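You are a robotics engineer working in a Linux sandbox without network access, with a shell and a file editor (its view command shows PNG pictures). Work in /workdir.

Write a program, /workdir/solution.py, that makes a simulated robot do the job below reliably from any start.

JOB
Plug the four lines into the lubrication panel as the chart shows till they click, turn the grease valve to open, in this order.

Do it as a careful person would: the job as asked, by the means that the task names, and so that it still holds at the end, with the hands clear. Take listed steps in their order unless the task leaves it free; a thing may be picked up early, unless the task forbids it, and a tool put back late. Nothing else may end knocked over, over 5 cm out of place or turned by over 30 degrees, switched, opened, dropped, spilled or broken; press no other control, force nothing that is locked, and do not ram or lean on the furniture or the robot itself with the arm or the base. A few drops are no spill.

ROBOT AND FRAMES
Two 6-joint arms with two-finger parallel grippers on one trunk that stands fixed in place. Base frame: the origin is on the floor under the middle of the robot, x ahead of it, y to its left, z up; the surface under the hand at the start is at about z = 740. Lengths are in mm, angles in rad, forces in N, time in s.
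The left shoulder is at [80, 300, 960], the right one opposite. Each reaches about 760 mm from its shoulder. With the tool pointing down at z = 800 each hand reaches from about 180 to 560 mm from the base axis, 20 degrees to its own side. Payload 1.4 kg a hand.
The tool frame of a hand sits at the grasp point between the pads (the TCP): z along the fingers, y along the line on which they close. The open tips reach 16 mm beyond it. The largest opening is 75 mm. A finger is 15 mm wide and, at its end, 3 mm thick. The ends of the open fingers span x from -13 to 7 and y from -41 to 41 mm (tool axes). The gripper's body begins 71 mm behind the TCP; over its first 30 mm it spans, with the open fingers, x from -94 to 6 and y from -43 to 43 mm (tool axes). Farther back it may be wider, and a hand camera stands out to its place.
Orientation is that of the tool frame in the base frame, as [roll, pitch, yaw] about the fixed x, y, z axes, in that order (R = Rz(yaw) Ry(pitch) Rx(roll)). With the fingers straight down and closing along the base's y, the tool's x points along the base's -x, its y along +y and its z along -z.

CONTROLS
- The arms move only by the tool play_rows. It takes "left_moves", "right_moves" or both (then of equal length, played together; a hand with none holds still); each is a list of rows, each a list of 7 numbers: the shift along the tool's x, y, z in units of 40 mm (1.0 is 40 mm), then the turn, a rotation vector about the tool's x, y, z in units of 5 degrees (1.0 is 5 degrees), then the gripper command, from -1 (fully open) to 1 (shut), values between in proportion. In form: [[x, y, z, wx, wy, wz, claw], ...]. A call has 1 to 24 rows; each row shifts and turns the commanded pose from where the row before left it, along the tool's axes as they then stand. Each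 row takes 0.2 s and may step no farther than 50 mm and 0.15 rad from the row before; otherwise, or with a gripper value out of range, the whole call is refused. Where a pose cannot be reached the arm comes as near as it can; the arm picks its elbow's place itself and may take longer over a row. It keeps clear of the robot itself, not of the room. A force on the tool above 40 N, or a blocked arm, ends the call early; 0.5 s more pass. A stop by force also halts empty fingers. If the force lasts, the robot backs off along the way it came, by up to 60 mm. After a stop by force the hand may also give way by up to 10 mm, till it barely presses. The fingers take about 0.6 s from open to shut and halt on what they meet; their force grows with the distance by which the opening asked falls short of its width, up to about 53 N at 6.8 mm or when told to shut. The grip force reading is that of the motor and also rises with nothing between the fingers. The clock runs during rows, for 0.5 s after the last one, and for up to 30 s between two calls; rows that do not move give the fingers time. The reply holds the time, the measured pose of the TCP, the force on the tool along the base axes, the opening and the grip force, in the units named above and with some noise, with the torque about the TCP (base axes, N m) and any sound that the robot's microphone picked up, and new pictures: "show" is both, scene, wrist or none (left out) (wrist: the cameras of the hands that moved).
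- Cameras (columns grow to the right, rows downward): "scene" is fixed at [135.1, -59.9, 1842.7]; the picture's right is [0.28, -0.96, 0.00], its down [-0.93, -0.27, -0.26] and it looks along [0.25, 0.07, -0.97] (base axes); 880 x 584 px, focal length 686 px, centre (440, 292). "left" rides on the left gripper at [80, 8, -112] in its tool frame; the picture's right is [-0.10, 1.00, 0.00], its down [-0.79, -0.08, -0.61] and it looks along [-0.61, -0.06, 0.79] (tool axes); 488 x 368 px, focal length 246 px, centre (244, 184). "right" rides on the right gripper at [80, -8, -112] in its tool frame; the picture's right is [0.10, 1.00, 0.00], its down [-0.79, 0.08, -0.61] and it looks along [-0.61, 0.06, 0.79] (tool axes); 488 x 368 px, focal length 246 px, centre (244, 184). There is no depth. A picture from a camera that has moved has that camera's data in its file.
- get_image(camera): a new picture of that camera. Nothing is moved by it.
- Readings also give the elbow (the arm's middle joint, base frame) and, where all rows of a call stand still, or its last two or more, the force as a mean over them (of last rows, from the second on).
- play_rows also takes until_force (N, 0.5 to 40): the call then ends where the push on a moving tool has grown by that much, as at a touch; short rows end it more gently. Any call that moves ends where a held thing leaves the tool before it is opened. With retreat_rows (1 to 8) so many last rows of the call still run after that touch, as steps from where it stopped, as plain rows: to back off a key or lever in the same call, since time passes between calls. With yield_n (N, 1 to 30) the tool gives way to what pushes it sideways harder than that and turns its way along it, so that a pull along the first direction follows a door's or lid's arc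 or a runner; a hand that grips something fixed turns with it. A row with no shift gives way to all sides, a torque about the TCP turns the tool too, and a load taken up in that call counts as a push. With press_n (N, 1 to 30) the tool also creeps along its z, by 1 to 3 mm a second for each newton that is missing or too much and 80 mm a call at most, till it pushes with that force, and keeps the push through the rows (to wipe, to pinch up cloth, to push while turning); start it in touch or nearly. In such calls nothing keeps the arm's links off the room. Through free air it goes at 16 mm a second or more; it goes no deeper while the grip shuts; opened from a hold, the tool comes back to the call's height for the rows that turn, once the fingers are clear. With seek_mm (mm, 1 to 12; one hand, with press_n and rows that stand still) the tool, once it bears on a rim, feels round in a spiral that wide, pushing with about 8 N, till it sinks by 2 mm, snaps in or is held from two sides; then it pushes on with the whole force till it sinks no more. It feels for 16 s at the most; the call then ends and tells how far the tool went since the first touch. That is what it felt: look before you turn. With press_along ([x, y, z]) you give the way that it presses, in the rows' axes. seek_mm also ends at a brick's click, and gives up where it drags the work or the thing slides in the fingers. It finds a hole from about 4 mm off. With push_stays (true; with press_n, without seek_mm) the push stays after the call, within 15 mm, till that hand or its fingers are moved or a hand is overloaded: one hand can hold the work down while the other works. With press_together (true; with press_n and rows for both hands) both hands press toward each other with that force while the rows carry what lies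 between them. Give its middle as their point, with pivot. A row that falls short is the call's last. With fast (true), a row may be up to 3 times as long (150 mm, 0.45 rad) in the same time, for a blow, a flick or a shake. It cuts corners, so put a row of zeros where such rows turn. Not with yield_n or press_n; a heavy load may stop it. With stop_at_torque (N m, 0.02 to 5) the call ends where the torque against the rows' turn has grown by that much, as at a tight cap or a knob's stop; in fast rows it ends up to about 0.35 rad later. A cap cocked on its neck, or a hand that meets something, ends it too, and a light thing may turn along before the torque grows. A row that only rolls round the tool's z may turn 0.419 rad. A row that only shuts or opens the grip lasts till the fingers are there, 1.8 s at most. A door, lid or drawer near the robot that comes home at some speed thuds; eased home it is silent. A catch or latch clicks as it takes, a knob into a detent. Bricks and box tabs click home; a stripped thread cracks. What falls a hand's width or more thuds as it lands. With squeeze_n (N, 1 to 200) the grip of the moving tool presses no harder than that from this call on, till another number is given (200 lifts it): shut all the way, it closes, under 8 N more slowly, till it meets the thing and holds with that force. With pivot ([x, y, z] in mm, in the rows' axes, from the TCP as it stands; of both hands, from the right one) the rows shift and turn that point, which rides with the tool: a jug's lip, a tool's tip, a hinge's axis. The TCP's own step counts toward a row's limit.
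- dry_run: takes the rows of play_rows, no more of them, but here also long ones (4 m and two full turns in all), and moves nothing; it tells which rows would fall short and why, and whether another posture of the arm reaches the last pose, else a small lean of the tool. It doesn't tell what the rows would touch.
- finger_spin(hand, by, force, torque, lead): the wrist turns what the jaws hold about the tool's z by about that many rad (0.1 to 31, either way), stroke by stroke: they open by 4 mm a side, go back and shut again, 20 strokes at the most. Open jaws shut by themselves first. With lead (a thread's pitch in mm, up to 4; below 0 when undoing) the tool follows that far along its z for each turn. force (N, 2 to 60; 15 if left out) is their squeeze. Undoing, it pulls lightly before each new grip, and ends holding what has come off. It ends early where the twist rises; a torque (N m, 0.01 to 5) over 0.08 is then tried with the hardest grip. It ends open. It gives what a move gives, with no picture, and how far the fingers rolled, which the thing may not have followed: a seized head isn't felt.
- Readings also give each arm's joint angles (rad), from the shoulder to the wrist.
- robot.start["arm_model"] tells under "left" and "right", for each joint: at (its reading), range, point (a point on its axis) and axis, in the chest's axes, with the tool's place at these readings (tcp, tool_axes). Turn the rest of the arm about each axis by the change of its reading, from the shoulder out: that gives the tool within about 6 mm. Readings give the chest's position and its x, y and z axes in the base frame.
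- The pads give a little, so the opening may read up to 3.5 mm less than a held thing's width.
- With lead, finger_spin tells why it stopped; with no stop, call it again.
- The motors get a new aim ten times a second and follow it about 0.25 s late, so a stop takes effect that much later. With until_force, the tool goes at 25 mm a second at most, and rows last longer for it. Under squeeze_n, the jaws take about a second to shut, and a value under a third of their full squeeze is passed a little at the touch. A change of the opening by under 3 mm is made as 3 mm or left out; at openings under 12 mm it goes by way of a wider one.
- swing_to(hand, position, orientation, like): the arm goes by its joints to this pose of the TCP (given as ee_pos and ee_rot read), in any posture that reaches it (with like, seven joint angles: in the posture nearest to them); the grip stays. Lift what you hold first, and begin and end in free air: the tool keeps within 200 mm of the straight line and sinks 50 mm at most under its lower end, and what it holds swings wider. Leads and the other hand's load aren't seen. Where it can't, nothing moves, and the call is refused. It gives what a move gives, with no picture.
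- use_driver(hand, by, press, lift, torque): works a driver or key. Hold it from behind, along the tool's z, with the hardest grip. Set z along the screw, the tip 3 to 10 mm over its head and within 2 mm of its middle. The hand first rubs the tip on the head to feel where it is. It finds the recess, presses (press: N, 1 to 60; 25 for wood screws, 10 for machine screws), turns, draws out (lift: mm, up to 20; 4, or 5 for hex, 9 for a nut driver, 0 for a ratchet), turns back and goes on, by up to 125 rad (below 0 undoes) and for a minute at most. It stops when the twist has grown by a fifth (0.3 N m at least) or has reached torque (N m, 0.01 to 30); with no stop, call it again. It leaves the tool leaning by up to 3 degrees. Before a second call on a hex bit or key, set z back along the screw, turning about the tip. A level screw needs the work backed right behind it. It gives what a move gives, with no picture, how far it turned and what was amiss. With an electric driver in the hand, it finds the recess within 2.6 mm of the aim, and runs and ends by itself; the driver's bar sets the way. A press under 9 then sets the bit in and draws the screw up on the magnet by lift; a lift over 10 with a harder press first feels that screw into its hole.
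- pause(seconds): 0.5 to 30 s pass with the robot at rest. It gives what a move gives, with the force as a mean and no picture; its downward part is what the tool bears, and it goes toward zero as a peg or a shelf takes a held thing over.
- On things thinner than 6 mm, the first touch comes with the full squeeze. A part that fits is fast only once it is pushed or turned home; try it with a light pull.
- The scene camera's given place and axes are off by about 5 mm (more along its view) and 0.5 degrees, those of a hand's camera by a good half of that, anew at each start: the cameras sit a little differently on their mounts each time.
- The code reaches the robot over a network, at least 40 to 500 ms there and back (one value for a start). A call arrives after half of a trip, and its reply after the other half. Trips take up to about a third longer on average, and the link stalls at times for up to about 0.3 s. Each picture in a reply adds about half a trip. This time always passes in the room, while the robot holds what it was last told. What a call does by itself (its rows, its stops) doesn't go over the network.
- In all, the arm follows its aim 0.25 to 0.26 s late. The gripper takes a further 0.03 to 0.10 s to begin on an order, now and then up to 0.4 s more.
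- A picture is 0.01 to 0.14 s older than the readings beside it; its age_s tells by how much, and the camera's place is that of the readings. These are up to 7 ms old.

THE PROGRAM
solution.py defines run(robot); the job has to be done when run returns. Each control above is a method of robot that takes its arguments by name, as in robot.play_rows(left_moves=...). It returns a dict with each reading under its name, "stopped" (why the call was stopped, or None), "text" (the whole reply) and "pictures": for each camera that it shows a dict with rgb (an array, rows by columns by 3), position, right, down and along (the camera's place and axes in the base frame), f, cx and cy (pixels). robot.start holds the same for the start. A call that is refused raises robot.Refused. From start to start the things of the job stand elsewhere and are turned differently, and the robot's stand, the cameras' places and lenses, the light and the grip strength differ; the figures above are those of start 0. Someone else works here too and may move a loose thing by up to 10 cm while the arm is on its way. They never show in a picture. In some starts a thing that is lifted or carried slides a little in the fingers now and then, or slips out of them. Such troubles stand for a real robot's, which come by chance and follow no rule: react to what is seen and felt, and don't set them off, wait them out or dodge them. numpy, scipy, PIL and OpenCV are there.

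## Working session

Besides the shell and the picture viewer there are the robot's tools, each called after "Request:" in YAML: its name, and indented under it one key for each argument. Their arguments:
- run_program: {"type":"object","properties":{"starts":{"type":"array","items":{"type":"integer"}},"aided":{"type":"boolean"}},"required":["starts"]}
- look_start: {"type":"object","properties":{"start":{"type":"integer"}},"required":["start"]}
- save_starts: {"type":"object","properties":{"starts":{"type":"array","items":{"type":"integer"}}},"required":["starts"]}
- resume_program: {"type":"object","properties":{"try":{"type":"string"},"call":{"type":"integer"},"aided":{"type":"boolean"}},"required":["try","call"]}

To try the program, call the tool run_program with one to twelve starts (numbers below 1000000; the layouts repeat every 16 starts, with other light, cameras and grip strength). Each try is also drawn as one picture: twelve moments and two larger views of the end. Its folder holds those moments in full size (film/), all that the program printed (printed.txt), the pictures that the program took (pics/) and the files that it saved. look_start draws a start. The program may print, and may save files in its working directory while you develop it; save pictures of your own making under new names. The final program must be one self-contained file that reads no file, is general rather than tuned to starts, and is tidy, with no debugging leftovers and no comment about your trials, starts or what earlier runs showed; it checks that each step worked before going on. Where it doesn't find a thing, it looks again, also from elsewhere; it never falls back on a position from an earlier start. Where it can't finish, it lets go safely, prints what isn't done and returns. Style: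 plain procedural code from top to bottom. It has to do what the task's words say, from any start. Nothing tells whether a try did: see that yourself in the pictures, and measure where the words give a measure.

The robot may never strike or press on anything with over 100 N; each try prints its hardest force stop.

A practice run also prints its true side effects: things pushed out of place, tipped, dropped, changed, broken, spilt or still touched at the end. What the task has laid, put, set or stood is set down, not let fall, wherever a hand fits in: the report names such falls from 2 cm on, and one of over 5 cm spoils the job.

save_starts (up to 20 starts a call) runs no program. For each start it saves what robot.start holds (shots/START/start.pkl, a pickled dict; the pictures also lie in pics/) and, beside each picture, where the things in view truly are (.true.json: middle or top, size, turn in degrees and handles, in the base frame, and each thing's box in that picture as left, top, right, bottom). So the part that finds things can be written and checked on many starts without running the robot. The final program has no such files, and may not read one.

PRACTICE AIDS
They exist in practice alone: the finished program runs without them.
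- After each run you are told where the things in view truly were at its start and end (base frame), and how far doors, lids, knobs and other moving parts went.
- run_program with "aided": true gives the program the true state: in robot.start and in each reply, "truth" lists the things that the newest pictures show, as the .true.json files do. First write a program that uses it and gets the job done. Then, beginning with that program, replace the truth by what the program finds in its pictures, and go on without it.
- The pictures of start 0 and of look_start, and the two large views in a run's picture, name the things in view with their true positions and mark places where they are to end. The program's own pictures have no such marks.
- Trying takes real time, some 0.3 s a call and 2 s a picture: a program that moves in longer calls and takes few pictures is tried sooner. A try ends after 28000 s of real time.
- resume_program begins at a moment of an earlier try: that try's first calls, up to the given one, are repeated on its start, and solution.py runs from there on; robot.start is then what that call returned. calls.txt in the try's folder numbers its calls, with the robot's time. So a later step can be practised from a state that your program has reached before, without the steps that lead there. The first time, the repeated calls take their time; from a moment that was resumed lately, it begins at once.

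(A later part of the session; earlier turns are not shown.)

```bash
cd /workdir; cat dev/p3_plug.py dev/p5_job.py
```

```text
# ---------------------------------------------------------------- the plugs

def colour_maps(view):
    """How surely each pixel has each line's colour; brass counts as yellow. The grey hand sets the white."""
    if 'colours' not in view:
        rgb = view['rgb'].astype(np.float32) + 4
        logs = np.log(rgb / rgb[310:, 150:340].mean((0, 1)))
        u, v = logs[..., 0] - logs[..., 1], logs[..., 2] - logs[..., 1]
        measures = dict(red=(u + 0.6 * v - 0.17) / 0.25, blue=(v - u - 0.22) / 0.3,
                        green=np.minimum(-u - 0.1, -v - 0.15) / 0.17,
                        yellow=np.minimum(-v - 1.6 * u - 0.12, 2 * u + 0.45) / 0.2)
        measures['yellow'] *= cv2.dilate(measures['green'], np.ones((5, 5))) < 0.7
        palest = logs.min(2)
        glint = np.clip((palest - cv2.morphologyEx(palest, cv2.MORPH_OPEN, np.ones((13, 13)))) / 0.2 - 0.5, 0, 1)
        glint *= np.clip((rgb.max(2) - 200) / 30, 0, 1)
        view['colours'] = {'brass': np.maximum(np.clip(measures['yellow'], 0, 1), glint)}
        for name, measure in measures.items():
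            peak = np.clip(cv2.dilate(cv2.blur(measure, (3, 3)), np.ones((5, 5))), 1.3, 2.5)
            plain = np.clip(2.5 * measure / peak - 0.5, 0, 1)
            view['colours'][name] = np.maximum(plain, glint * cv2.dilate(cv2.blur(plain, (2, 2)), np.ones((7, 7))))
        channels = cv2.GaussianBlur(np.dstack([logs.mean(2), 1.5 * u, 1.5 * v]), (0, 0), 0.7)
        dx, dy = (cv2.Sobel(channels, cv2.CV_32F, *order) / 8 for order in ((1, 0), (0, 1)))
        xx, yy, xy = (dx * dx).sum(2), (dy * dy).sum(2), (dx * dy).sum(2)
        strongest = cv2.GaussianBlur(cv2.dilate(xx + yy, np.ones((5, 5))), (0, 0), 1)
        view['edges'] = np.dstack([xx - yy, 2 * xy]) / (strongest + 0.003)[..., None]
    return view['colours']


def lying(heading, pitch=0.0):
    """The axes of a plug with its tip so far down: toward the tip, across it, and up."""
    return Rotation.from_euler('yz', [pitch, heading], degrees=True).as_matrix()


def plug_outline(view, centre, axes, roll):
    """Points on the plug's visible edges, in its own axes, with their weights and their directions in the picture."""
    def rings(profile, count=20, first=0.0):
        angles = np.radians(first + np.arange(count) * 360 / count)
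        return np.array([[along, r * np.cos(a), r * np.sin(a)] for along, r in profile for a in angles])

    def pixels(points):
        return project(view, centre + points @ axes.T).astype(np.float32)

    parts = [rings([(-45, 3), (-26, 3)]), rings(BOOT), rings(NUT, 6, roll), rings(PIN)]
    hulls = [part[cv2.convexHull(pixels(part), returnPoints=False)[:, 0]] for part in parts]
    eye, nut, nut_edges = (view['eye'] - centre) @ axes, parts[2], set()
    for k in range(6):
        facet = [k, (k + 1) % 6, (k + 1) % 6 + 6, k + 6]
        middle = nut[facet].mean(0)
        if (eye - middle)[1:] @ middle[1:] > 0:
            nut_edges |= {tuple(sorted(pair)) for pair in zip(facet, np.roll(facet, 1))}
    segments = [(1, a, b) for a, b in zip(hulls[1], np.roll(hulls[1], 1, 0))]
    segments += [(2, nut[i], nut[j]) for i, j in sorted(nut_edges)]
    segments += [(3, a, b) for a, b in zip(hulls[3], np.roll(hulls[3], 1, 0))]
    points, weights, directions = [], [], []
    for part, a, b in segments:
        run = pixels(b) - pixels(a)
        length, angle = np.linalg.norm(run), np.arctan2(run[1], run[0])
        count = int(length / 1.5) + 1
        nearer = [pixels(hull) for hull in (hulls[:part] if eye[0] < 0 else hulls[part + 1:])]
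        for point in a + (np.arange(count)[:, None] + 0.5) / count * (b - a):
            if all(cv2.pointPolygonTest(hull, pixels(point).tolist(), True) < -0.5 for hull in nearer):
                points.append(point)
                weights.append(length / count * (1, 0.7, 2)[part - 1])
                directions.append([-np.cos(2 * angle), -np.sin(2 * angle)])
    return np.array(points), np.array(weights), np.array(directions)


def fit_plug(view, centre, axes, spread, roll=0.0, half_width=9.0):
    """Moves the plug's outline onto the picture's edges: its middle, its axes and how well they match.

    spread is how far it may be off along, across and up, and in pitch and heading.
    """
    colour_maps(view)
    points, weights, directions = plug_outline(view, centre, axes, roll)
    weights = weights * (np.abs(points[:, 1]) < half_width)
    spread, random = np.array(spread, float), np.random.default_rng(0)

    def turns(guesses):
        return Rotation.from_rotvec(np.c_[0 * guesses[:, 0], np.radians(guesses[:, 3:] * spread[3:])]).as_matrix()

    best = np.zeros((12, 5))
    for scatter in (1.0, 0.5, 0.35, 0.25, 0.18, 0.12, 0.08, 0.05):
        guesses = np.r_[best, np.repeat(best, 60, 0) + scatter * random.normal(size=(720, 5))]
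        moved = (guesses * spread)[:, None, :3] + points @ turns(guesses).transpose(0, 2, 1)
        aligned = (sample(view['edges'], project(view, centre + moved @ axes.T)) * directions).sum(2)
        match = np.maximum(aligned, -0.1) @ weights / weights.sum()
        order = np.argsort(0.006 * (guesses ** 2).sum(1) - match)[:12]
        best = guesses[order]
    best = best.mean(0, keepdims=True)
    return centre + axes @ (best[0] * spread)[:3], axes @ turns(best)[0], match[order].mean()


def hand_shape(opening):
    """Points on the fingers, the gripper's body and the camera, in the tool's axes."""
    half = opening / 2
    levels = [(16, -8, 7, half + 3), (-8, -30, 6, half + 6), (-35, -55, 6, half + 14), (-60, -80, 6, half + 22),
              (-71, -94, 6, 45), (-101, -94, 6, 45), (-92, 60, 100, 28), (-132, 60, 100, 28)]
    return np.array([[[x, side * width, z] for x in (front, (front + back) / 2, back) for side in (-1, 0, 1)]
                     for z, front, back, width in levels], float)


def shows(view, points):
    """Which of the points lie in the picture and not behind the hand."""
    if 'clear' not in view:
        view['clear'] = np.ones(view['rgb'].shape[:2], np.float32)
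        position, rot = view['tool']
        shape = hand_shape(view['width'])[:6]
        for side in (-1, 1):
            finger = shape[:, shape[0, :, 1] * side >= 0].copy()
            finger[:4, :, 1] = side * np.maximum(np.abs(finger[:4, :, 1]), view['width'] / 2)
            for slab in zip(finger, finger[1:]):
                pixels = project(view, position + np.concatenate(slab) @ rot.T).clip(-2000, 2000).astype(np.int32)
                cv2.fillConvexPoly(view['clear'], cv2.convexHull(pixels), 0)
        view['clear'] = cv2.erode(view['clear'], np.ones((9, 9)))
    return sample(view['clear'], project(view, points)) > 0.9


def coloured(views, colours, points):
    """How surely the views show any of the colours at these points."""
    total, weights = 0.0, 1e-9
    for view in views:
        weight = shows(view, points) * (200 / np.linalg.norm(points - view['eye'], axis=-1)) ** 6
        shown = np.max([sample(colour_maps(view)[colour], project(view, points)) for colour in colours], 0)
        total, weights = total + weight * shown, weights + weight
    return total / weights


def patches(spots, headings, alongs, acrosses):
    """For each spot, points that lie so far along its heading and so far across it."""
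    along = level(np.asarray(headings)).T[:, None]
    a, b = (part.reshape(-1, 1) for part in np.meshgrid(alongs, acrosses))
    return np.asarray(spots)[:, None] + a * along + b * np.cross(UP, along)


def spot_plugs(view, colour, spots):
    """Where among these spots a plug of the colour seems to lie: (likeness, middle, heading), the best first."""
    maps = colour_maps(view)
    rim = np.array([3.5 * level(heading) for heading in range(0, 360, 60)])
    spots = spots[sample(maps[colour], project(view, spots[:, None] + rim)).mean(1) > 0.6]
    if len(spots) == 0:
        return []
    headings = np.arange(0, 360, 10)
    along = np.array([level(heading) for heading in headings])
    across = np.cross(along, (spots - view['eye'])[:, None])
    across /= np.linalg.norm(across, axis=2, keepdims=True)
    middles = spots[:, None] + 18 * along
    rays = spots - view['eye']
    overhang = 7 * np.maximum(rays @ along.T / np.abs(rays[:, 2:]), 0)[..., None]

    def strips(name, alongs, acrosses, past=0.0):
        return np.array([np.mean([sample(maps[name], project(view, middles + (a + past) * along + b * across))
                                  for a in alongs], 0) for b in acrosses])

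    boot, nut = strips(colour, (-20, -17.5, -15), (-4, -1.5, 1.5, 4)), strips('brass', (-6, 0, 6), (-5.5, -2, 2, 5.5))
    hose = strips(colour, (-31, -36, -41, -46), (-3, 0, 3)).max(0)
    beside = strips(colour, (-38, -33), (-7, 7)).min(0) + strips(colour, (-21, -15), (-10.5, 10.5)).mean(0)
    if colour == 'yellow':
        wrong = strips(colour, (19, 22, 25), (-9, -6, -3, 0, 3, 6, 9), overhang).max(0)
        wrong += 2.5 * sum(strips(other, range(-38, 5, 7), (-3, 3)).mean(0) for other in set(LINES) - {colour})
        wrong += 0.25 * (1 - nut.min(0))
    else:
        wrong = strips(colour, (-3, 1, 5), (-5, -2, 2, 5)).mean(0)
    likeness = (0.5 * (boot.mean(0) + boot.min(0)) + 0.25 * (nut.mean(0) + nut.min(0)) + 0.6 * hose
                - 0.5 * beside - 0.6 * wrong - 0.5)
    likeness *= shows(view, middles + 6 * along) & shows(view, middles + 30 * along)
    found = []
    while len(found) < 4 and likeness.max() > 0.7:
        i, j = np.unravel_index(likeness.argmax(), likeness.shape)
        found.append((likeness[i, j], middles[i, j], headings[j]))
        likeness[np.linalg.norm(spots - spots[i], axis=1) < 25] = 0
    return found


def find_plugs(view, colour, spots):
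    """The plugs of a colour that lie at any of these spots: (sureness, middle, heading)."""
    plugs = []
    for likeness, centre, heading in spot_plugs(view, colour, spots[in_picture(view, spots)]):
        centre, axes, match = fit_plug(view, centre - 2 * level(heading), lying(heading), (3, 2, 0.01, 0.01, 6))
        if likeness + match > 1.3:
            plugs.append((likeness + match, centre, heading_of(axes[:, 0])))
    return plugs


def fit_pitch(view, centre, heading):
    """A bowed hose can tip its plug onto the pin: the plug's middle and its pitch, seen from behind."""
    fits = []
    for pitch in (0, 3.5, 7, 10.5):
        raised = centre + 10 * np.sin(np.radians(pitch)) * UP - 0.4 * pitch * level(heading)
        middle, _, match = fit_plug(view, raised, lying(heading, pitch), (3, 1, 0.01, 0.01, 3))
        fits.append((match - 0.005 * pitch, middle, 1.15 * pitch))
    return max(fits, key=lambda fit: fit[0])[1:]


# ---------------------------------------------------------------- the lines on the table

def survey(cell, arm, attempt):
    """Looks over the arm's side of the table, from other places at each attempt."""
    origin, side = cell['origin'], arm['side']
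    for other in cell['arms']:
        if other is not arm:
            park(cell, other)
    grid = origin + np.mgrid[-260:120:2.5, -300:560:2.5, 0:1].reshape(3, -1).T * [1, side, 0] - (SOCKET_HEIGHT - 7) * UP
    cell['grid'] = grid[(grid[:, 0] < origin[0] - 4) | (np.abs(grid[:, 1] - origin[1]) > 285)]
    cell['views'] = []
    arm['opening'] = 0
    for out in ((90, 240, 390), (20, 170, 320), (-80, 130, 280, 430))[attempt % 3]:
        y = side * max(side * origin[1] + out, -20)
        travel(cell, arm, np.array([max(origin[0] - 140, 290), y, cell['table'] + 135]), facing(0, -12))
        cell['views'].append(look(arm))


def seated_ends(cell, colour):
    return [socket for socket in LINES[colour] if socket in cell['seated']]


def loose_plug(cell, arm, colour):
    """The line's loose plug that lies farthest out on the arm's side, as (middle, heading); None if none shows."""
    seen, plugs = [], []
    for view in cell['views']:
        seen += find_plugs(view, colour, cell['grid'][np.linalg.norm(cell['grid'] - view['eye'], axis=1) < 420])
    for sureness, centre, heading in sorted(seen, key=lambda plug: -plug[0]):
        on_table = centre[0] < cell['origin'][0] + 2 or abs(centre[1] - cell['origin'][1]) > 280
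        if on_table and all(np.linalg.norm(centre - other) > 45 for other, _ in plugs) and (not plugs or sureness > 1.6):
            plugs.append((centre, heading))
            trace('seen', colour, float(sureness), (centre - cell['origin'])[:2], heading)
    loose = 2 - len(seated_ends(cell, colour))
    plug = max(plugs[:loose], key=lambda plug: arm['side'] * plug[0][1], default=None)
    if plug and len(plugs) < loose and arm['side'] * (plug[0] - cell['origin'] + 100 * level(plug[1]))[1] < 0:
        return None
    return plug


def landing_spot(cell, arm, colour):
    """Where on the arm's side the line's other end will lie clearest of the other lines."""
    places = np.array(list(itertools.product(range(-160, -69, 10), range(350, 431, 20), [4 - SOCKET_HEIGHT])))
    spots = cell['origin'] + places * [1, arm['side'], 1]
    around = patches(spots, np.zeros(len(spots)), range(-39, 40, 3), range(-50, 51, 10))
    costs = 1500 * coloured(cell['views'], set(LINES) - {colour}, around).mean(1)
    best = np.argmin(costs + np.abs(places[:, 0] + 105) / 2 + np.abs(places[:, 1] - 390) / 3)
    trace('land', places[best, :2], float(costs[best]))
    return spots[best]


def resting_pose(cell, arm, colour, near, behind, flip=0, tilt=GRIP_TILT):
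    """The hand's pose that lays a plug, held from so far behind, where it can be gripped well; None if there is none."""
    origin, side = cell['origin'], arm['side']
    if seated_ends(cell, colour):
        places = np.array(list(itertools.product(range(-160, -69, 15), range(260, 381, 30), (45, 70, 90))), float)
        costs = np.abs(places[:, 2] - 70) / 3 + np.abs(places[:, 1] - 350) / 5
    else:
        places = np.array(list(itertools.product(range(-175, -54, 15), range(330, 421, 30), (65, 85, 100))), float)
        costs = np.abs(places[:, 2] - 85) / 2 + np.maximum(side * (near[1] - origin[1]) - places[:, 1], 0) / 2
    centres = origin + places * [1, side, 0] - (SOCKET_HEIGHT - 4) * UP
    headings = side * places[:, 2]
    around = patches(centres, headings, range(-50, 31, 8), range(-24, 25, 3))
    costs += 500 * coloured(cell['views'], set(LINES) - {colour}, around).mean(1)
    costs += np.linalg.norm(centres - near, axis=1) / 8
    for k in np.argsort(costs)[:40]:
        position, rot = table_pose(cell, centres[k] - behind * level(headings[k]), headings[k] + flip, tilt)
        if (position[0] > origin[0] - 225 and hand_is_clear(cell, position, rot, GRIP_OPENING)
                and reaches(arm, position, rot) and find_grip(cell, arm, centres[k], headings[k]) == 0):
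            trace('rest', places[k])
            return position, rot
    return None


def on_plate(cell, points):
    offsets = points - cell['origin']
    return (offsets[..., 0] > -6) & (np.abs(offsets[..., 1]) < 285)


def hose_runs(cell, views, colour, spots):
    """Where among these spots the line's hose runs with room for the fingers: (likeness, spot, heading)."""
    spots = spots[coloured(views, [colour], spots[:, None])[:, 0] > 0.7]
    if len(spots) == 0:
        return []
    headings = np.arange(0, 180, 6.0)
    all_spots, all_headings = np.repeat(spots, len(headings), 0), np.tile(headings, len(spots))
    core = coloured(views, [colour], patches(all_spots, all_headings, (-20, -12, -4, 4, 12, 20), (-1.5, 1.5))).mean(1)
    beside = patches(all_spots, all_headings, (-7, 0, 7), (-11, -8.5, -6, 6, 8.5, 11))
    likeness, runs = core - 2 * (coloured(views, LINES, beside) * ~on_plate(cell, beside)).mean(1), []
    while likeness.max() > 0.65:
        k = likeness.argmax()
        spot = all_spots[k].copy()
        if on_plate(cell, spot + 8 * AHEAD):
            spot[0] = cell['origin'][0] - 14
        runs.append((likeness[k], spot, all_headings[k]))
        likeness[np.linalg.norm(all_spots - all_spots[k], axis=1) < 8] = 0
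    return runs


def find_lean(cell, arm, spot, heading, opening=HOSE_OPENING):
    """The tilt and roll with which the hand gets its fingers round the line at a spot; None where it can't."""
    for roll, tilt in itertools.product((0, -12, 12, -20, 20, -28, 28), (5, 15, 25)):
        position, rot = table_pose(cell, spot, heading, tilt, roll)
        if (hand_is_clear(cell, position, rot, opening - HOSE_OPENING)
                and hand_is_clear(cell, position + 9 * UP, rot, opening)
                and reaches(arm, position, rot) and reaches(arm, position + 50 * UP, rot, 0.04)):
            return tilt, roll
    return None


def grip_line(cell, arm, colour, spot, heading, opening):
    """Grips the line gently: by its plug where the opening is wide, else by its hose after a closer look."""
    arm['opening'] = opening
    lean = find_lean(cell, arm, spot, heading, opening)
    position, rot = table_pose(cell, spot, heading, *lean)
    travel(cell, arm, position - 45 * rot[:, 2], rot)
    if opening == HOSE_OPENING:
        runs = hose_runs(cell, [look(arm)], colour, patches([spot], [heading], (-5, 0, 5), np.arange(-14, 14, 0.5))[0])
        trace('runs', len(runs))
        if not runs:
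            return False
        _, spot, seen_heading = max(runs, key=lambda run: run[0] - np.linalg.norm(run[1] - spot) / 50)
        heading += wrap(2 * (seen_heading - heading)) / 2
        position, rot = table_pose(cell, spot, heading, *(find_lean(cell, arm, spot, heading) or lean))
    move(arm, (position - 30 * rot[:, 2], rot))
    above = touch_down(arm, position, rot)
    set_opening(arm, 0, 6, squeeze_n=HOSE_SQUEEZE)
    trace('hose' if opening == HOSE_OPENING else 'byplug', lean, above, arm['width'])
    if 2.5 < arm['width'] < opening - 6:
        return True
    set_opening(arm, opening)
    rise(arm, 45)
    return False


def shift_line(cell, arm, colour, plug):
    """Takes the line by its plug or its hose, and lays that end where it can be gripped for plugging."""
    origin, tried = cell['origin'], cell['tried'][colour]
    near = origin + [-120, arm['side'] * 450, -SOCKET_HEIGHT] if plug is None else plug[0]
    holds = [] if plug is None else [(65, plug[0] - 6 * level(plug[1]), plug[1], GRIP_OPENING)]
    for likeness, spot, heading in hose_runs(cell, cell['views'], colour, cell['grid'] - 3 * UP):
        distance = np.linalg.norm(near - spot)
        if distance > 34 and all(np.linalg.norm(origin + [0, SOCKET_Y[socket], 0] - spot) > 150
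                                 for socket in seated_ends(cell, colour)):
            cost = distance + 60 * (1 - likeness) + 40 * (1 + len(tried)) * on_plate(cell, spot + 8.5 * AHEAD)
            holds.append((cost, spot, heading + 180 * (level(heading) @ (near - spot) < 0), HOSE_OPENING))
    choices = [(cost + flip / 4 + 100 * sum(np.linalg.norm(spot - other) < 20 for other in tried), spot, heading, opening, flip)
               for cost, spot, heading, opening in holds for flip in (0, 180)]
    for _, spot, heading, opening, flip in sorted(choices, key=lambda choice: choice[0])[:80]:
        lean = find_lean(cell, arm, spot, heading + flip, opening)
        behind = min(np.linalg.norm(near - spot), 160)
        rest = lean and resting_pose(cell, arm, colour, spot + behind * level(heading), behind, flip, lean[0])
        if rest:
            trace('shift', colour, (spot - origin)[:2], heading, flip, lean, behind)
            tried.append(spot)
            if not grip_line(cell, arm, colour, spot, heading + flip, opening):
                return False
            rise(arm, 15)
            lay_down(cell, arm, *rest, max(behind + 10, 40))
            return True
    return False
```

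```bash
cd /workdir; cat dev/p4_hand.py dev/p6_valve.py
```

```text
# ---------------------------------------------------------------- handling a plug

def hand_is_clear(cell, position, rot, opening):
    """Whether the hand keeps off the panel, the room and the plugs that are home."""
    plugs = [[(-90, y - 18, -25), (0, y + 18, 25)] for y in SOCKET_Y[list(cell['seated'])]]
    boxes = np.array([*OBSTACLES, *plugs])
    points = (position + hand_shape(opening).reshape(-1, 3) @ rot.T - cell['origin'])[:, None]
    return not ((points > boxes[:, 0]) & (points < boxes[:, 1])).all(2).any()


def table_pose(cell, spot, heading, tilt=GRIP_TILT, roll=0.0):
    """The hand's pose with its fingertips on the table at a spot."""
    rot = facing(heading, tilt, roll)
    tips = hand_shape(10)[0] @ rot.T
    return np.r_[spot[:2] - tips.mean(0)[:2], cell['table'] - tips[:, 2].min()], rot


def grip_pose(cell, centre, heading, skew=0.0, pitch=0.0):
    """Where the hand grips the rear half of a lying plug's nut."""
    return table_pose(cell, centre - (7 + 0.15 * pitch) * level(heading), heading + skew, GRIP_TILT + pitch)


def usual_hold(pitch=0.0):
    """The plug's middle and axes in the tool's frame, as a grip leaves them."""
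    square = facing(0, GRIP_TILT).T
    return square @ [GRIP_BEHIND, 0, -10.5 + 24 * np.sin(np.radians(pitch))], square


def find_grip(cell, arm, centre, heading, pitch=0.0):
    """By how much the hand has to stand askew to grip a plug for plugging it in; None where it can't."""
    for skew in (0, -12, 12, -24, 24):
        position, rot = grip_pose(cell, centre, heading, skew, pitch)
        if (hand_is_clear(cell, position, rot, GRIP_OPENING + abs(skew) / 4) and reaches(arm, position, rot)
                and reaches(arm, position + 50 * UP, rot, 0.04)):
            return skew
    return None


def steer(arm, position, rot):
    """One step to a pose close by, reckoned from where the hand truly is."""
    now, axes = true_pose(arm)
    return nudge(arm, position - now, turn_of(rot @ axes.T))


def touch_down(arm, position, rot):
    """Lowers the hand till it rests on something, and tells how far above the pose that is."""
    for above in (20, 10, 4):
        steer(arm, position + above * UP, rot)
    heights = [true_pose(arm)[0][2] - position[2]]
    for _ in range(8):
        nudge(arm, (position - true_pose(arm)[0]) * [0.7, 0.7, 0] - 3 * UP)
        heights.append(true_pose(arm)[0][2] - position[2])
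        steps = 1 if heights[-1] < 2.5 else 2
        if len(heights) > steps + 1 and heights[-1 - steps] - heights[-1] < 0.6 * steps:
            break
    return heights[-1]


def rise(arm, height):
    position, rot = true_pose(arm)
    return move(arm, (position + height * UP, rot), step=20)


def holds_plug(arm):
    return 11.3 < arm['width'] < 15.8


def sight_held_plug(arm, view, spread):
    """Brings the plug's place in the hand up to date, and tells how well it matches the picture."""
    (position, rot), (centre, axes) = view['tool'], arm['held']
    centre, axes, match = fit_plug(view, position + rot @ centre, rot @ axes, (*spread, 0.01, 0.01),
                                   30 if arm['width'] < 13.4 else 0, half_width=6.5)
    arm['held'] = (rot.T @ (centre - position), rot.T @ axes)
    return match


def look_closely(cell, arm, colour, centre, heading):
    """Hovers over a plug till it lies where the hand expects it: (middle, heading, pitch), or None.

    None also where other lines leave no room for the fingers.
    """
    for attempt in range(3):
        skew = find_grip(cell, arm, centre, heading)
        if skew is None:
            return None
        position, rot = grip_pose(cell, centre, heading, skew)
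        arm['opening'] = GRIP_OPENING + abs(skew) / 4
        if attempt:
            move(arm, (position + 45 * UP, rot))
        else:
            travel(cell, arm, position + 45 * UP, rot)
        view = look(arm)
        grid = np.mgrid[-60:61:2.0, -60:61:2.0, 0:1].reshape(3, -1).T
        seen = find_plugs(view, colour, np.r_[centre[:2], cell['table'] + 7] + grid)
        if not seen:
            return None
        _, new_centre, new_heading = max(seen, key=lambda plug: plug[0] - np.linalg.norm(plug[1] - centre) / 100)
        steady = np.linalg.norm(new_centre - centre) < 15 and abs(wrap(new_heading - heading)) < 15
        beside = patches([new_centre - 3 * UP], [new_heading], (-16, -11, -6, -1), (-17, -14.5, -12, 12, 14.5, 17))
        trace('close', float(_), (new_centre - centre)[:2], wrap(new_heading - heading), skew, 'crowd', coloured([view], LINES, beside).mean())
        centre, heading = new_centre, new_heading
        if steady:
            centre, pitch = fit_pitch(view, centre, heading)
            return (centre, heading, pitch) if coloured([view], LINES, beside).mean() < 0.12 else None
    return None


def pick(cell, arm, colour, centre, heading):
    """Grips a lying plug so that it can be pushed home, and lifts it."""
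    for _ in range(2):
        plug = look_closely(cell, arm, colour, centre, heading)
        skew = plug and find_grip(cell, arm, *plug)
        if skew is None:
            return False
        centre, heading, pitch = plug
        pose = grip_pose(cell, centre, heading, skew, pitch)
        arm['opening'] = opening = GRIP_OPENING + abs(skew) / 4
        if pitch:
            move(arm, (pose[0] + 35 * UP, pose[1]))
        above = touch_down(arm, *pose)
        trace('touch', above, float(pitch))
        if above < 10:
            set_opening(arm, 0, 5, squeeze_n=FULL_SQUEEZE)
            trace('width', arm['width'])
            if holds_plug(arm):
                arm['held'] = usual_hold(pitch)
                rise(arm, 25)
                match = sight_held_plug(arm, look(arm), (3, 1.5, 1.2))
                place = arm['held'][1].T @ arm['held'][0]
                trace('held', place, match)
                if holds_plug(arm) and match > 0.12 and place[2] > -14.5:
                    return True
                touch_down(arm, *pose)
            set_opening(arm, opening)
        rise(arm, 45)
    return False


def plugging_pose(hole, roll, held):
    """The hand's pose with the held plug level and its tip at the hole."""
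    centre, axes = held
    rot = turn(np.radians(roll) * AHEAD) @ facing(0, GRIP_TILT)
    rot = turn(np.cross(rot @ axes[:, 0], AHEAD)) @ rot
    return hole - rot @ (centre + 26 * axes[:, 0]), rot


def plugging_roll(cell, arm, socket):
    """How far the hand has to lean toward its shoulder to serve a socket."""
    hole = cell['origin'] + [0, SOCKET_Y[socket], 0]
    for roll in -arm['side'] * np.array([0, 12, 22, 32]):
        position, rot = plugging_pose(hole, roll, usual_hold())
        if reaches(arm, position + 25 * AHEAD, rot) and reaches(arm, position + [-40, 0, 50], rot):
            break
    return roll


def commanded_joints(arm):
    """The joint angles that the commanded pose stands for."""
    q = arm['q']
    for _ in range(20):
        tcp, rot, axes, points = forward(arm, q)
        miss = np.r_[arm['aim'][0] - tcp, turn_of(arm['aim'][1] @ rot.T)]
        q = q + 0.7 * np.linalg.solve(np.r_[np.cross(axes, tcp - points).T, axes.T], miss)
    return q


def push(arm, rot, advance, force):
    """Presses along the plug and lets off again; tells how far the hand has gone for good.

    The joints are soft, so each is aimed as far past its place as its share of the force bends it.
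    """
    start = true_pose(arm)[0]
    slack = commanded_joints(arm) - arm['q']
    tcp, axes_now, axes, points = forward(arm, arm['q'])
    give = np.cross(axes, tcp + axes_now @ arm['held'][0] - points) @ AHEAD / 1000 * (1 / STIFFNESS + SAG_PER_NM)
    steps = max(3, int(np.ceil(abs(force) / 5)))
    shares = np.arange(1, steps + 1) / steps
    ramp = [(min(1.0, 1.3 * share), share) for share in shares] + [(1.0, 1.0)]
    ramp += [(0.5, share) for share in shares[::-1] - 1 / steps]
    aims = [forward(arm, solve_arm(arm, start + way * advance, rot, arm['q'])[0] + slack + give * force * share)[:2]
            for way, share in ramp]
    play(arm, aims)
    return (true_pose(arm)[0] - start) @ AHEAD


def line_up(cell, arm, socket, roll):
    """Stands the plug before its socket and sights both: the hole's place and the line of sight to it, or None."""
    hole = cell['origin'] + [0, SOCKET_Y[socket], 0]
    for attempt in range(4):
        position, rot = plugging_pose(hole, roll, arm['held'])
        if attempt == 0:
            move(arm, (position + [-38, 0, 3], rot), step=15)
        for before in (32, 26):
            steer(arm, position - before * AHEAD, rot)
        if not holds_plug(arm):
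            return None
        view = look(arm)
        match = sight_held_plug(arm, view, (2, 1, 0.8))
        rings = sight_sockets(view, cell['origin'], 7, [socket])
        trace('line', facing(0, 25) @ arm['held'][0], match, len(rings), arm['width'])
        if rings:
            ray = view['axes'] @ np.r_[(rings[0][1] - view['centre']) / view['f'], 1]
            ray /= ray[0]
            hole = view['eye'] + (hole[0] - view['eye'][0]) * ray
            new_position, new_rot = plugging_pose(hole, roll, arm['held'])
            if np.linalg.norm((new_position - position)[1:]) < 4 and np.linalg.norm(turn_of(new_rot @ rot.T)) < 0.08:
                return hole, ray
    return None


def regrip(cell, arm, position, rot):
    """Lets a plug that sticks halfway straighten in its socket, and grips it anew, farther from the panel."""
    move(arm, true_pose(arm))
    set_opening(arm, arm['width'] + 7)
    spot = np.array([min(true_pose(arm)[0][0] - 2.5, cell['origin'][0] - 29), position[1], position[2] - 1])
    for _ in range(3):
        steer(arm, spot, rot)
    set_opening(arm, 0, 5)
    look(arm, 'regrip')


def push_home(cell, arm, position, rot):
    """Pushes a plug that has entered its socket till it clicks."""
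    for attempt, force in enumerate((23, 29, 25, 29, 29)):
        if attempt in (2, 4):
            regrip(cell, arm, position, rot)
        if not holds_plug(arm):
            return False
        push(arm, rot, max((position - true_pose(arm)[0]) @ AHEAD + 17, 3) * AHEAD, force)
        trace('push', force, true_pose(arm)[0] - position, arm['clicked'])
        if arm['clicked'] or (true_pose(arm)[0] - position) @ AHEAD < 6:
            break
    return arm['clicked']


def insert(cell, arm, socket):
    """Brings the held plug into its socket and pushes it home.

    The tip comes in along the camera's line of sight, so that a wrong distance doesn't make it miss.
    """
    roll, arm['clicked'] = plugging_roll(cell, arm, socket), False
    for across, up in ((0, 0), (0, -1.5), (0, 2), (1.8, 0), (-1.8, 0), (0, 4), (0, -3.5)):
        sighted = line_up(cell, arm, socket, roll)
        if sighted is None:
            break
        hole, ray = sighted
        position, rot = plugging_pose(hole + [0, across, up], roll, arm['held'])
        for before in (15, 11, 8, 5.5, 3.5, 1.5):
            steer(arm, position - before * ray, rot)
        look(arm, 'mouth')
        nudge(arm, 7 * ray, rows=4)
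        trace('ray', true_pose(arm)[0] - position)
        push(arm, rot, 3 * AHEAD, 8)
        trace('entry', true_pose(arm)[0] - position)
        if (true_pose(arm)[0] - position) @ AHEAD > 3 and push_home(cell, arm, position, rot):
            return True
        jammed = (true_pose(arm)[0] - position) @ AHEAD > 9
        move(arm, (np.r_[position[0] - 25, true_pose(arm)[0][1:]], rot), step=8)
        if jammed:
            break
    return False


def let_go(arm):
    """Opens the fingers where they are and lifts the hand off."""
    move(arm, true_pose(arm))
    set_opening(arm, GRIP_OPENING)
    position, rot = true_pose(arm)
    move(arm, (position - 8 * AHEAD + 50 * rot @ facing(0, GRIP_TILT).T @ UP, rot), step=20)


def carry(cell, arm, socket):
    """Carries the held plug over the other hoses to the front of a socket."""
    position, rot = true_pose(arm)
    front = cell['origin'] + [-40, SOCKET_Y[socket], 45]
    goal, goal_rot = plugging_pose(front, plugging_roll(cell, arm, socket), arm['held'])
    poses = []
    if position[2] < goal[2]:
        poses.append((np.array([min(position[0], goal[0]), position[1], goal[2]]), rot))
    move(arm, *poses, (goal, goal_rot), step=22)
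    return holds_plug(arm)


def hoist(cell, arm, spot, socket):
    """Draws the line up and out from under the others, and lays it down again from the spot toward the socket."""
    position, rot = true_pose(arm)
    heading = heading_of(np.cross(rot[:, 1], UP))
    origin, inward = cell['origin'], -arm['side']
    out = position + 130 * level(heading)
    out = np.array([np.clip(out[0], 350, origin[0] - 60), np.clip(out[1], origin[1] - 470, origin[1] + 470), 0])
    outward = heading_of(out - arm['points'][0])
    run = origin + [-90, SOCKET_Y[socket], 0] - spot
    top = (spot + 25 * AHEAD, 585, heading_of(spot - arm['points'][0]), 90)
    for point, height, heading, tilt in ((out, 170, outward + 0.8 * wrap(heading - outward), 35),
                                         (out, 350, outward + 0.3 * wrap(heading - outward), 60), top, top, top,
                                         (spot + 0.12 * run, 490, 15 * inward, 80),
                                         (spot + 0.45 * run, 380, 40 * inward, 60),
                                         (spot + 0.8 * run, 240, 50 * inward, 40),
                                         (spot + 0.95 * run, 130, 45 * inward, 30)):
        ok = move(arm, (np.r_[point[:2], cell['table'] + height], facing(heading, tilt)), step=22)
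        if not ok: trace('hoist', height, true_pose(arm)[0] - np.r_[point[:2], cell['table'] + height], arm['width'], arm['force'], extra(arm['reply']))
        if not holds_plug(arm):
            return False
    return True


def lay_down(cell, arm, position, rot, lift):
    """Carries what the hand holds to a pose on the table, and lets go of it there."""
    start, start_rot = true_pose(arm)
    if any((start[1] - y) * (position[1] - y) < 0 for y in cell['origin'][1] + SOCKET_Y[list(cell['seated'])]):
        lift = max(lift, 85)
    height = max(start[2], position[2] + lift)
    move(arm, (np.r_[start[:2], height], start_rot), (np.r_[position[:2], height], rot), (position + 25 * UP, rot),
         step=20)
    touch_down(arm, position, rot)
    set_opening(arm, arm['width'] + 12)
    rise(arm, 45)


# ---------------------------------------------------------------- the valve

def valve_angle(cell, arm):
    """Looks at the valve: how far its red lever stands from shut, or None where it isn't seen."""
    pivot, angles = cell['origin'] + VALVE_PIVOT + 4 * UP, np.arange(-10, 101)
    along = np.array([level(angle - 90) for angle in angles])[:, None]
    radii = np.arange(25, 66, 4)[:, None]
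    arm['opening'] = 0
    for offset in ((-10, -10, 85), (-25, 0, 110), (0, -30, 70)):
        travel(cell, arm, pivot + offset, facing(heading_of(pivot - arm['points'][0]), 40))
        view = look(arm)
        left, middle, right = (np.mean([sample(colour_maps(view)['red'],
                                               project(view, pivot + radii * along + b * np.cross(UP, along))).mean(1)
                                        for b in strip], 0) for strip in ((-16, -13), (-8, -4, 0, 4, 8), (13, 16)))
        likeness = middle - 0.5 * (left + right)
        trace('valve', angles[likeness.argmax()], float(likeness.max()))
        if likeness.max() > 0.5:
            return angles[likeness > likeness.max() - 0.05].mean()
    return None


def lever_pose(cell, arm, angle):
    """The hand's pose with its shut fingertips against the lever at this angle, as upright as the arm allows."""
    along, onward = level(angle - 90), level(angle)
    touch = cell['origin'] + VALVE_PIVOT + 55 * along - LEVER_HALF_WIDTH * onward - 8 * UP
    for tilt in range(25, 51, 5):
        rot = facing(heading_of(touch - arm['points'][0]), tilt)
        tips = hand_shape(0)[0] @ rot.T
        position = touch - tips.mean(0) - ((tips - tips.mean(0)) @ onward).max() * onward
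        if reaches(arm, position, rot):
            return position, rot, tilt
    return position, rot, 90


def open_valve(cell):
    """Pushes the lever round by a quarter turn, and looks whether it stands open."""
    arm = min(cell['arms'], key=lambda arm: sum(lever_pose(cell, arm, angle)[2] for angle in (0, 45, 90)))
    angle = valve_angle(cell, arm)
    for beyond in (4, 8, 12):
        if angle is None or angle > 86:
            break
        position, rot, _ = lever_pose(cell, arm, angle - 9)
        travel(cell, arm, position + 35 * UP, rot)
        for above in (18, 6, 0):
            steer(arm, position + above * UP, rot)
        for angle in np.r_[np.arange(angle - 2, 90, 7), 90 + beyond, 90 + beyond]:
            position, rot, _ = lever_pose(cell, arm, angle)
            reply = steer(arm, position, rot)
            trace('lever', float(angle), _, true_pose(arm)[0] - position, arm['aim'][0] - arm['read'][0], arm['force'], extra(reply))
        position, rot = true_pose(arm)
        move(arm, (position - 8 * level(90), rot), (position - 8 * level(90) + 50 * UP, rot), step=15)
        angle = valve_angle(cell, arm)
    park(cell, arm)
    return angle is not None and angle > 86
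```

```bash
cd /workdir; cat dev/p7_run.py dev/devtools.py dev/mk.sh dev/sum.py dev/t27.py dev/tr.sh dev/sh2.py dev/t33.py dev/lib.py
```

```text
# ---------------------------------------------------------------- the job

def arm_for(cell, colour):
    """The arm on the side of the line's bearing."""
    return cell['arms'][0 if SOCKET_Y[LINES[colour][1]] > 0 else 1]


def clear_the_way(cell, colour):
    """Draws a line's plug out beyond the loop that is about to be laid on its side."""
    arm = arm_for(cell, colour)
    for attempt in range(4):
        survey(cell, arm, attempt)
        plug = loose_plug(cell, arm, colour)
        if plug and find_grip(cell, arm, *plug) is not None and arm['side'] * (plug[0][1] - cell['origin'][1]) > 235:
            return
        if plug or attempt:
            shift_line(cell, arm, colour, plug)


def plug_in(cell, colour, socket):
    """Finds a loose plug of the line and pushes it home in the socket."""
    arm, missed, awkward = arm_for(cell, colour), 0, []
    for attempt in range(9):
        survey(cell, arm, missed)
        plug = loose_plug(cell, arm, colour)
        if plug is None:
            missed += 1
            if missed > 1:
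                shift_line(cell, arm, colour, None)
        elif find_grip(cell, arm, *plug) is None or any(np.linalg.norm(plug[0] - spot) < 15 for spot in awkward):
            missed += not shift_line(cell, arm, colour, plug)
            awkward = []
        elif not pick(cell, arm, colour, *plug):
            awkward.append(plug[0])
        elif ((seated_ends(cell, colour) or hoist(cell, arm, landing_spot(cell, arm, colour), socket))
              and carry(cell, arm, socket) and insert(cell, arm, socket)):
            let_go(arm)
            cell['seated'].add(socket)
            return True
        elif holds_plug(arm):
            rest = resting_pose(cell, arm, colour, plug[0], 7) or grip_pose(cell, *plug)
            lay_down(cell, arm, *rest, 90)
    return False


def check_plugs(cell):
    """Looks at the plugged sockets, and strikes off those in which the line's plug doesn't show."""
    for arm in cell['arms']:
        unseen = {socket: colour for colour in LINES for socket in seated_ends(cell, colour)
                  if arm_for(cell, colour) is arm}
        for attempt in range(3):
            if unseen:
                survey(cell, arm, attempt)
            for (socket, colour), view in itertools.product(list(unseen.items()), cell['views']):
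                boot = patches([cell['origin'] + [0, SOCKET_Y[socket], 0]], [0.0], (-27, -31, -35), (-2, 0, 2))
                if coloured([view], [colour], boot).mean() > 0.6:
                    unseen.pop(socket, None)
            trace('unseen', unseen)
        cell['seated'] -= set(unseen)
        park(cell, arm)


def plug_lines(cell):
    """Plugs the short loops first and the long ones round them, and goes over what is missing once more."""
    order = sorted(LINES, key=lambda colour: abs(SOCKET_Y[LINES[colour][1]]))
    for _ in range(2):
        for n, colour in enumerate(order):
            for later in order[n + 1:]:
                if arm_for(cell, later) is arm_for(cell, colour) and not seated_ends(cell, colour) + seated_ends(cell, later):
                    trace('== clear', later)
                    clear_the_way(cell, later)
            for socket in LINES[colour]:
                trace('== plug', colour, socket, arm_for(cell, colour)['reply']['t'])
                if socket not in cell['seated'] and not plug_in(cell, colour, socket):
                    break
        check_plugs(cell)
        if len(cell['seated']) == len(SOCKET_Y):
            return True
    return False


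def withdraw(cell, arm):
    """Sets down whatever the hand still holds, and takes it out of the way."""
    arm['aim'] = arm['read']
    if arm['opening'] == 0 and arm['width'] > 2.5:
        lay_down(cell, arm, *table_pose(cell, cell['origin'] + [-90, arm['side'] * 320, 0], arm['side'] * 45), 90)
    park(cell, arm)


def run(robot):
    cell = dict(arms=[make_arm(robot, 'left'), make_arm(robot, 'right')], seated=set(),
                tried={colour: [] for colour in LINES})
    valve_open = False
    try:
        if not find_panel(cell, robot):
            print('The lubrication panel was not found.')
        elif plug_lines(cell):
            valve_open = open_valve(cell)
    except robot.Refused as refusal:
        print('A move was refused:', refusal)
    for arm in cell['arms']:
        withdraw(cell, arm)
    for colour, sockets in LINES.items():
        for socket in set(sockets) - cell['seated']:
            print(f'Not done: the {colour} line is not plugged into {SOCKET_NAMES[socket]}.')
    print('All four lines are plugged in and the valve is open.' if valve_open else 'Not done: the valve is not open.')
# ---- development only
import pickle, time
np.set_printoptions(suppress=True, linewidth=170, precision=2)
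LOG = []; CALLS = []; META = {}
_look = look
def look(arm, tag=''):
    import inspect
    v = _look(arm)
    v['tag'] = tag or inspect.stack()[1].function; v['hand'] = arm['name']; v['errors'] = arm['errors'].copy(); v['n'] = len(LOG)
    v['truth'] = arm.get('reply', {}).get('truth'); v['t'] = arm.get('reply', {}).get('t')
    LOG.append(v)
    return v
_note = note_reply
def note_reply(arm, reply):
    _note(arm, reply); arm['reply'] = reply
    if 'aim' in arm: CALLS.append(dict(h=arm['name'], aim=arm['aim'], read=arm['read'], q=arm['q'], f=arm['force'], m=reply[arm['name'] + '_moment'], t=reply['t'], stopped=reply['stopped'], text=reply['text'], w=arm['width'], n=len(LOG)))
def dump(**extra):
    for v in LOG:
        for k in ('colours','edges','clear'): v.pop(k,None)
    pickle.dump((LOG, dict(META, calls=CALLS)), open('log.pkl', 'wb'))
_run = run
_find_panel = find_panel
def find_panel(cell, robot):
    ok = _find_panel(cell, robot)
    META.update(origin=cell['origin'], table=cell['table'], errors=[a['errors'] for a in cell['arms']])
    trace('== panel', ok, cell['origin'] - cell['rough_origin'], [len(a['sightings']) for a in cell['arms']])
    return ok
def run(robot):
    try: _run(robot)
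    finally: dump()
def extra(r): return [l for l in r['text'].split('\n') if not l.startswith(('left_','right_','chest','t:','left joints','right joints','stops so far'))]
KP=np.array([80,80,80,10,10,10.])
def qaim(arm):
    q=arm['q'].copy()
    for _ in range(30):
        p,Q,ax,pt=forward(arm,q); miss=np.r_[(arm['aim'][0]-p)/300,turn_of(arm['aim'][1]@Q.T)]
        q=q+np.linalg.solve(np.r_[np.cross(ax,p-pt).T/300,ax.T],miss)*0.7
    return q

TRACE=[]
def trace(*a):
    TRACE.append(' '.join(('%.2f'%x if isinstance(x,float) else str(x)) for x in a)+' #%d'%len(LOG)); open('trace.txt','a').write(TRACE[-1]+'\n')
def snap(cell,tag='scene'):
    r=cell['arms'][0]['robot'].get_image(camera='scene'); LOG.append(dict(view_of(r['pictures']['scene']),tag=tag,truth=r.get('truth')))
#!/bin/bash
# usage: mk.sh part... : builds solution.py
cd /workdir; cat "$@" > solution.py; python3 -m py_compile solution.py && wc -l solution.py
# compact summary of traces: one token per event
import sys,glob,re,pickle,numpy as np
np.set_printoptions(suppress=True,precision=0)
num=lambda l:[float(x) for x in re.findall(r'-?\d+\.?\d*',l.split('#')[0].replace('np.float64',''))]
for d in sorted(glob.glob('/workdir/runs/%s_start%s'%(sys.argv[1],sys.argv[2] if len(sys.argv)>2 else '*'))):
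    out=[]
    try: lines=open(d+'/trace.txt').read().split('\n')
    except FileNotFoundError: continue
    for l in lines:
        w=l.split()
        if not w: continue
        n=w[-1]
        if w[0]=='==': out.append({'panel':'P'+''.join(l.split('[')[2].split(']')[0].split(', ')) if w[1]=='panel' else '','clear':'| c'+w[2][0],'plug':'| '+w[2][0]+w[3]}[w[1]]+n)
        elif w[0]=='shift': out.append('S')
        elif w[0]=='hose' and not 2.5<num(l)[-1]<9: out.append('hose0'+n)
        elif w[0]=='byplug': out.append('byplug%.0f'%num(l)[-1]+n)
        elif w[0]=='touch' and len(num(l))>1 and num(l)[1]>0: out.append('pitch%.0f'%num(l)[1]+n)
        elif w[0]=='runs' and w[1]=='0': out.append('runs0'+n)
        elif w[0]=='width': out.append('G' if 11.3<num(l)[0]<15.8 else 'G%s%s'%(w[1],n))
        elif w[0]=='close' and num(l)[-1]>.12: out.append('crowd'+n)
        elif w[0]=='touch' and num(l)[0]>10: out.append('high'+n)
        elif w[0]=='hoist': out.append(('DROP' if 'left the tool' in l else 'hoist')+w[1]+n)
        elif w[0]=='entry': out.append('e%.0f'%num(l)[0])
        elif w[0]=='push': out.append('!' if 'True' in l else 'p%.0f'%num(l)[1])
        elif w[0]=='unseen' and '{}' not in l: out.append(l)
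        elif w[0]=='valve': out.append('v'+w[1])
    print(d.split('start')[1],' '.join(out))
    if not glob.glob(d+'/log.pkl'): continue
    L,M=pickle.load(open(d+'/log.pkl','rb'))
    print('    stops:',[(c['n'],L[c['n']-1]['tag'][:5],'force' if 'force' in c['stopped'] else 'left' if 'left the' in c['stopped'] else c['stopped'][25:60]) for c in M['calls'] if c['stopped'] and 'blocked' not in c['stopped']])
exec(open('/workdir/dev/lib.py').read())
for d in sorted(glob.glob('/workdir/runs/%s_start*'%sys.argv[1])):
    L,M=pickle.load(open(d+'/log.pkl','rb')); piv=None; H={}
    for i,v in enumerate(L):
        for t in v['truth'] or []:
            if 'valve' in t['name'] and piv is None: piv=np.array(t['centre']); 
    for i,v in enumerate(L):
        for t in v['truth'] or []:
            if 'plug' in t['name'] and abs(t['centre'][2]-790)<4 and t['centre'][0]>piv[0]-92:
                k=int(np.argmin(np.abs(SOCKET_Y-(t['centre'][1]-piv[1]-43))))
                e='%.1f'%(t['centre'][0]-piv[0]+80)
                if not H.setdefault(k,[]) or H[k][-1]!=e: H[k].append(e)
                last=t
    print(d[-2:],' | '.join('%d:%s'%(k,','.join(H[k][-4:])) for k in sorted(H)))
print(last)
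#!/bin/bash
# tr.sh RUN START [from-pattern] : compact trace
sed -E 's/np\.float(32|64)//g; s/array//g; s/ +/ /g; s/\[ /[/g; s/ \]/]/g; s/stopped in row [0-9]+ \((left|right) hand\): the arm was blocked; the commanded pose is now the measured one/BLK/; s/([0-9]\.[0-9]{2})[0-9]+/\1/g; s/heard: //' /workdir/runs/$1_start$2/trace.txt | grep -v '^lever' | awk '{ if ($1=="=="||$1=="seen"||$1=="line") printf "\n"; printf "%s; ", $0 }' | sed -E 's/ #[0-9]+; ([a-z])/; \1/g'; echo
# sh2.py RUN colour S:i,i,i S:i ... : pictures with one colour map beneath
exec(open('/workdir/dev/lib.py').read())
run,col=sys.argv[1:3]; a=[];b=[]
for spec in sys.argv[3:]:
    s,ii=spec.split(':'); L,M=pickle.load(open(f'/workdir/runs/{run}_start{s}/log.pkl','rb'))
    for i in map(int,ii.split(',')):
        v=L[i]; im=v['rgb'][:300,44:444].copy(); cv2.putText(im,f"{s}:{i} {v['tag']}",(3,14),0,.5,(255,255,255),1); a.append(im)
        if col!='-': b.append(np.dstack([(colour_maps(v)[col]*255).astype(np.uint8)]*3)[:300,44:444])
if col=='-': tiles(a,3)
else: tiles([x for k in range(0,len(a),3) for x in (a[k:k+3]+[a[0]*0]*3)[:3]+(b[k:k+3]+[a[0]*0]*3)[:3]],3)
# offline: what would shift_line choose. t33.py RUN S first last colour arm
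exec(open('/workdir/dev/lib.py').read())
run,s,a,b,col,k=sys.argv[1:]
L,M=pickle.load(open(f'/workdir/runs/{run}_start{s}/log.pkl','rb'))
cell,E=fake_cell(int(s)%16); cell['origin']=o=M['origin']; cell['table']=M['table']
for ar,e in zip(cell['arms'],M['errors']): ar['errors']=e; ar['shift']=zero_shift(ar,e)
arm=cell['arms'][int(k)]
travel=lambda *a:None; park=travel; it=iter(L[int(a):int(b)+1]); look=lambda arm:next(it)
trace=print; grip_line=lambda *a:False
survey(cell,arm,0); plug=loose_plug(cell,arm,col)
for _ in range(4):
    t=time.time(); shift_line(cell,arm,col,plug); print('%.1fs'%(time.time()-t))
import types,time,sys
def trace(*a): pass
for f in ('p1_arm','p2_panel','p3_plug','p4_hand','p5_job','p6_valve','p7_run','data'): exec(open(f'/workdir/dev/{f}.py').read())
np.set_printoptions(suppress=True, linewidth=170, precision=2)
def tiles(ims,c,name='a'):
    ims=[np.ascontiguousarray(i) for i in ims]
    while len(ims)%c: ims.append(ims[0]*0)
    cv2.imwrite(f'/workdir/v/{name}.png',np.vstack([np.hstack(ims[i:i+c]) for i in range(0,len(ims),c)])[:,:,::-1])
def overlay(v,c,A,roll=0,size=(64,80),z=2,text=''):
    u=project(v,c); im=cv2.getRectSubPix(v['rgb'],size,tuple(map(float,u))); im=cv2.resize(im,None,fx=z,fy=z,interpolation=cv2.INTER_CUBIC)
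    for p in (project(v,c+plug_outline(v,c,A,roll)[0]@A.T)-u)*z+np.array(size)*z/2-.5:
        x,y=np.round(p).astype(int)
        if 0<=x<im.shape[1] and 0<=y<im.shape[0]: im[y,x]=(255,0,255)
    cv2.putText(im,text,(2,12),0,.4,(255,255,255),1); return im
def fake_cell(s):
    st=pickle.load(open(f'/workdir/shots/{s}/start.pkl','rb')); rb=types.SimpleNamespace(start=st); L,E=rc(s)
    arms=[make_arm(rb,n) for n in('left','right')]
    for a,e in zip(arms,E['errors']): a['errors']=e; a['shift']=zero_shift(a,e)
    return dict(arms=arms,origin=E['origin'],table=E['table'],seated=set(),tried={c:[] for c in LINES},views=[]),E
```

```bash
cd /workdir; ls runs/022_start102 runs/022_start102/pics | head -20; ls runs/022_start102/pics | tail -5; tail -5 runs/022_start102/calls.txt; cat runs/022_start102/printed.txt | tail; tail -8 runs/022_start102/trace.txt; free -m; nproc; du -sh runs; df -h /workdir | tail -1
```

```text
runs/022_start102:
calls.txt
film
film.png
pics
printed.txt
solution.py
trace.txt

runs/022_start102/pics:
000_left.json
000_left.png
000_right.json
000_right.png
000_scene.json
000_scene.png
002_left.json
002_left.png
004_left.json
004_left.png
432_left.png
434_left.json
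434_left.png
437_left.json
437_left.png
385 590.2 s play_rows
386 592.2 s play_rows
387 593.1 s play_rows
388 595.2 s play_rows
389 596.1 s play_rows
touch 2.08 0.00 #82
width 14.40 #82
held [ 11.94   0.51 -11.79] 0.4974356 #83
line [ 12.15   0.27 -11.56] 0.41449043 1 14.40 #84
ray [ 0.59  1.48 -0.17] #85
entry [ 8.54  0.96 -0.57] #85
push 23 [14.33  1.04  0.13] True #85
== plug yellow 4 309.60 #85
               total        used        free      shared  buff/cache   available
Mem:            3984         345        3153          13         715        3639
Swap:              0           0           0
2
3.8G	runs
/dev/vda        252G  6.0G   76G   8% /
```

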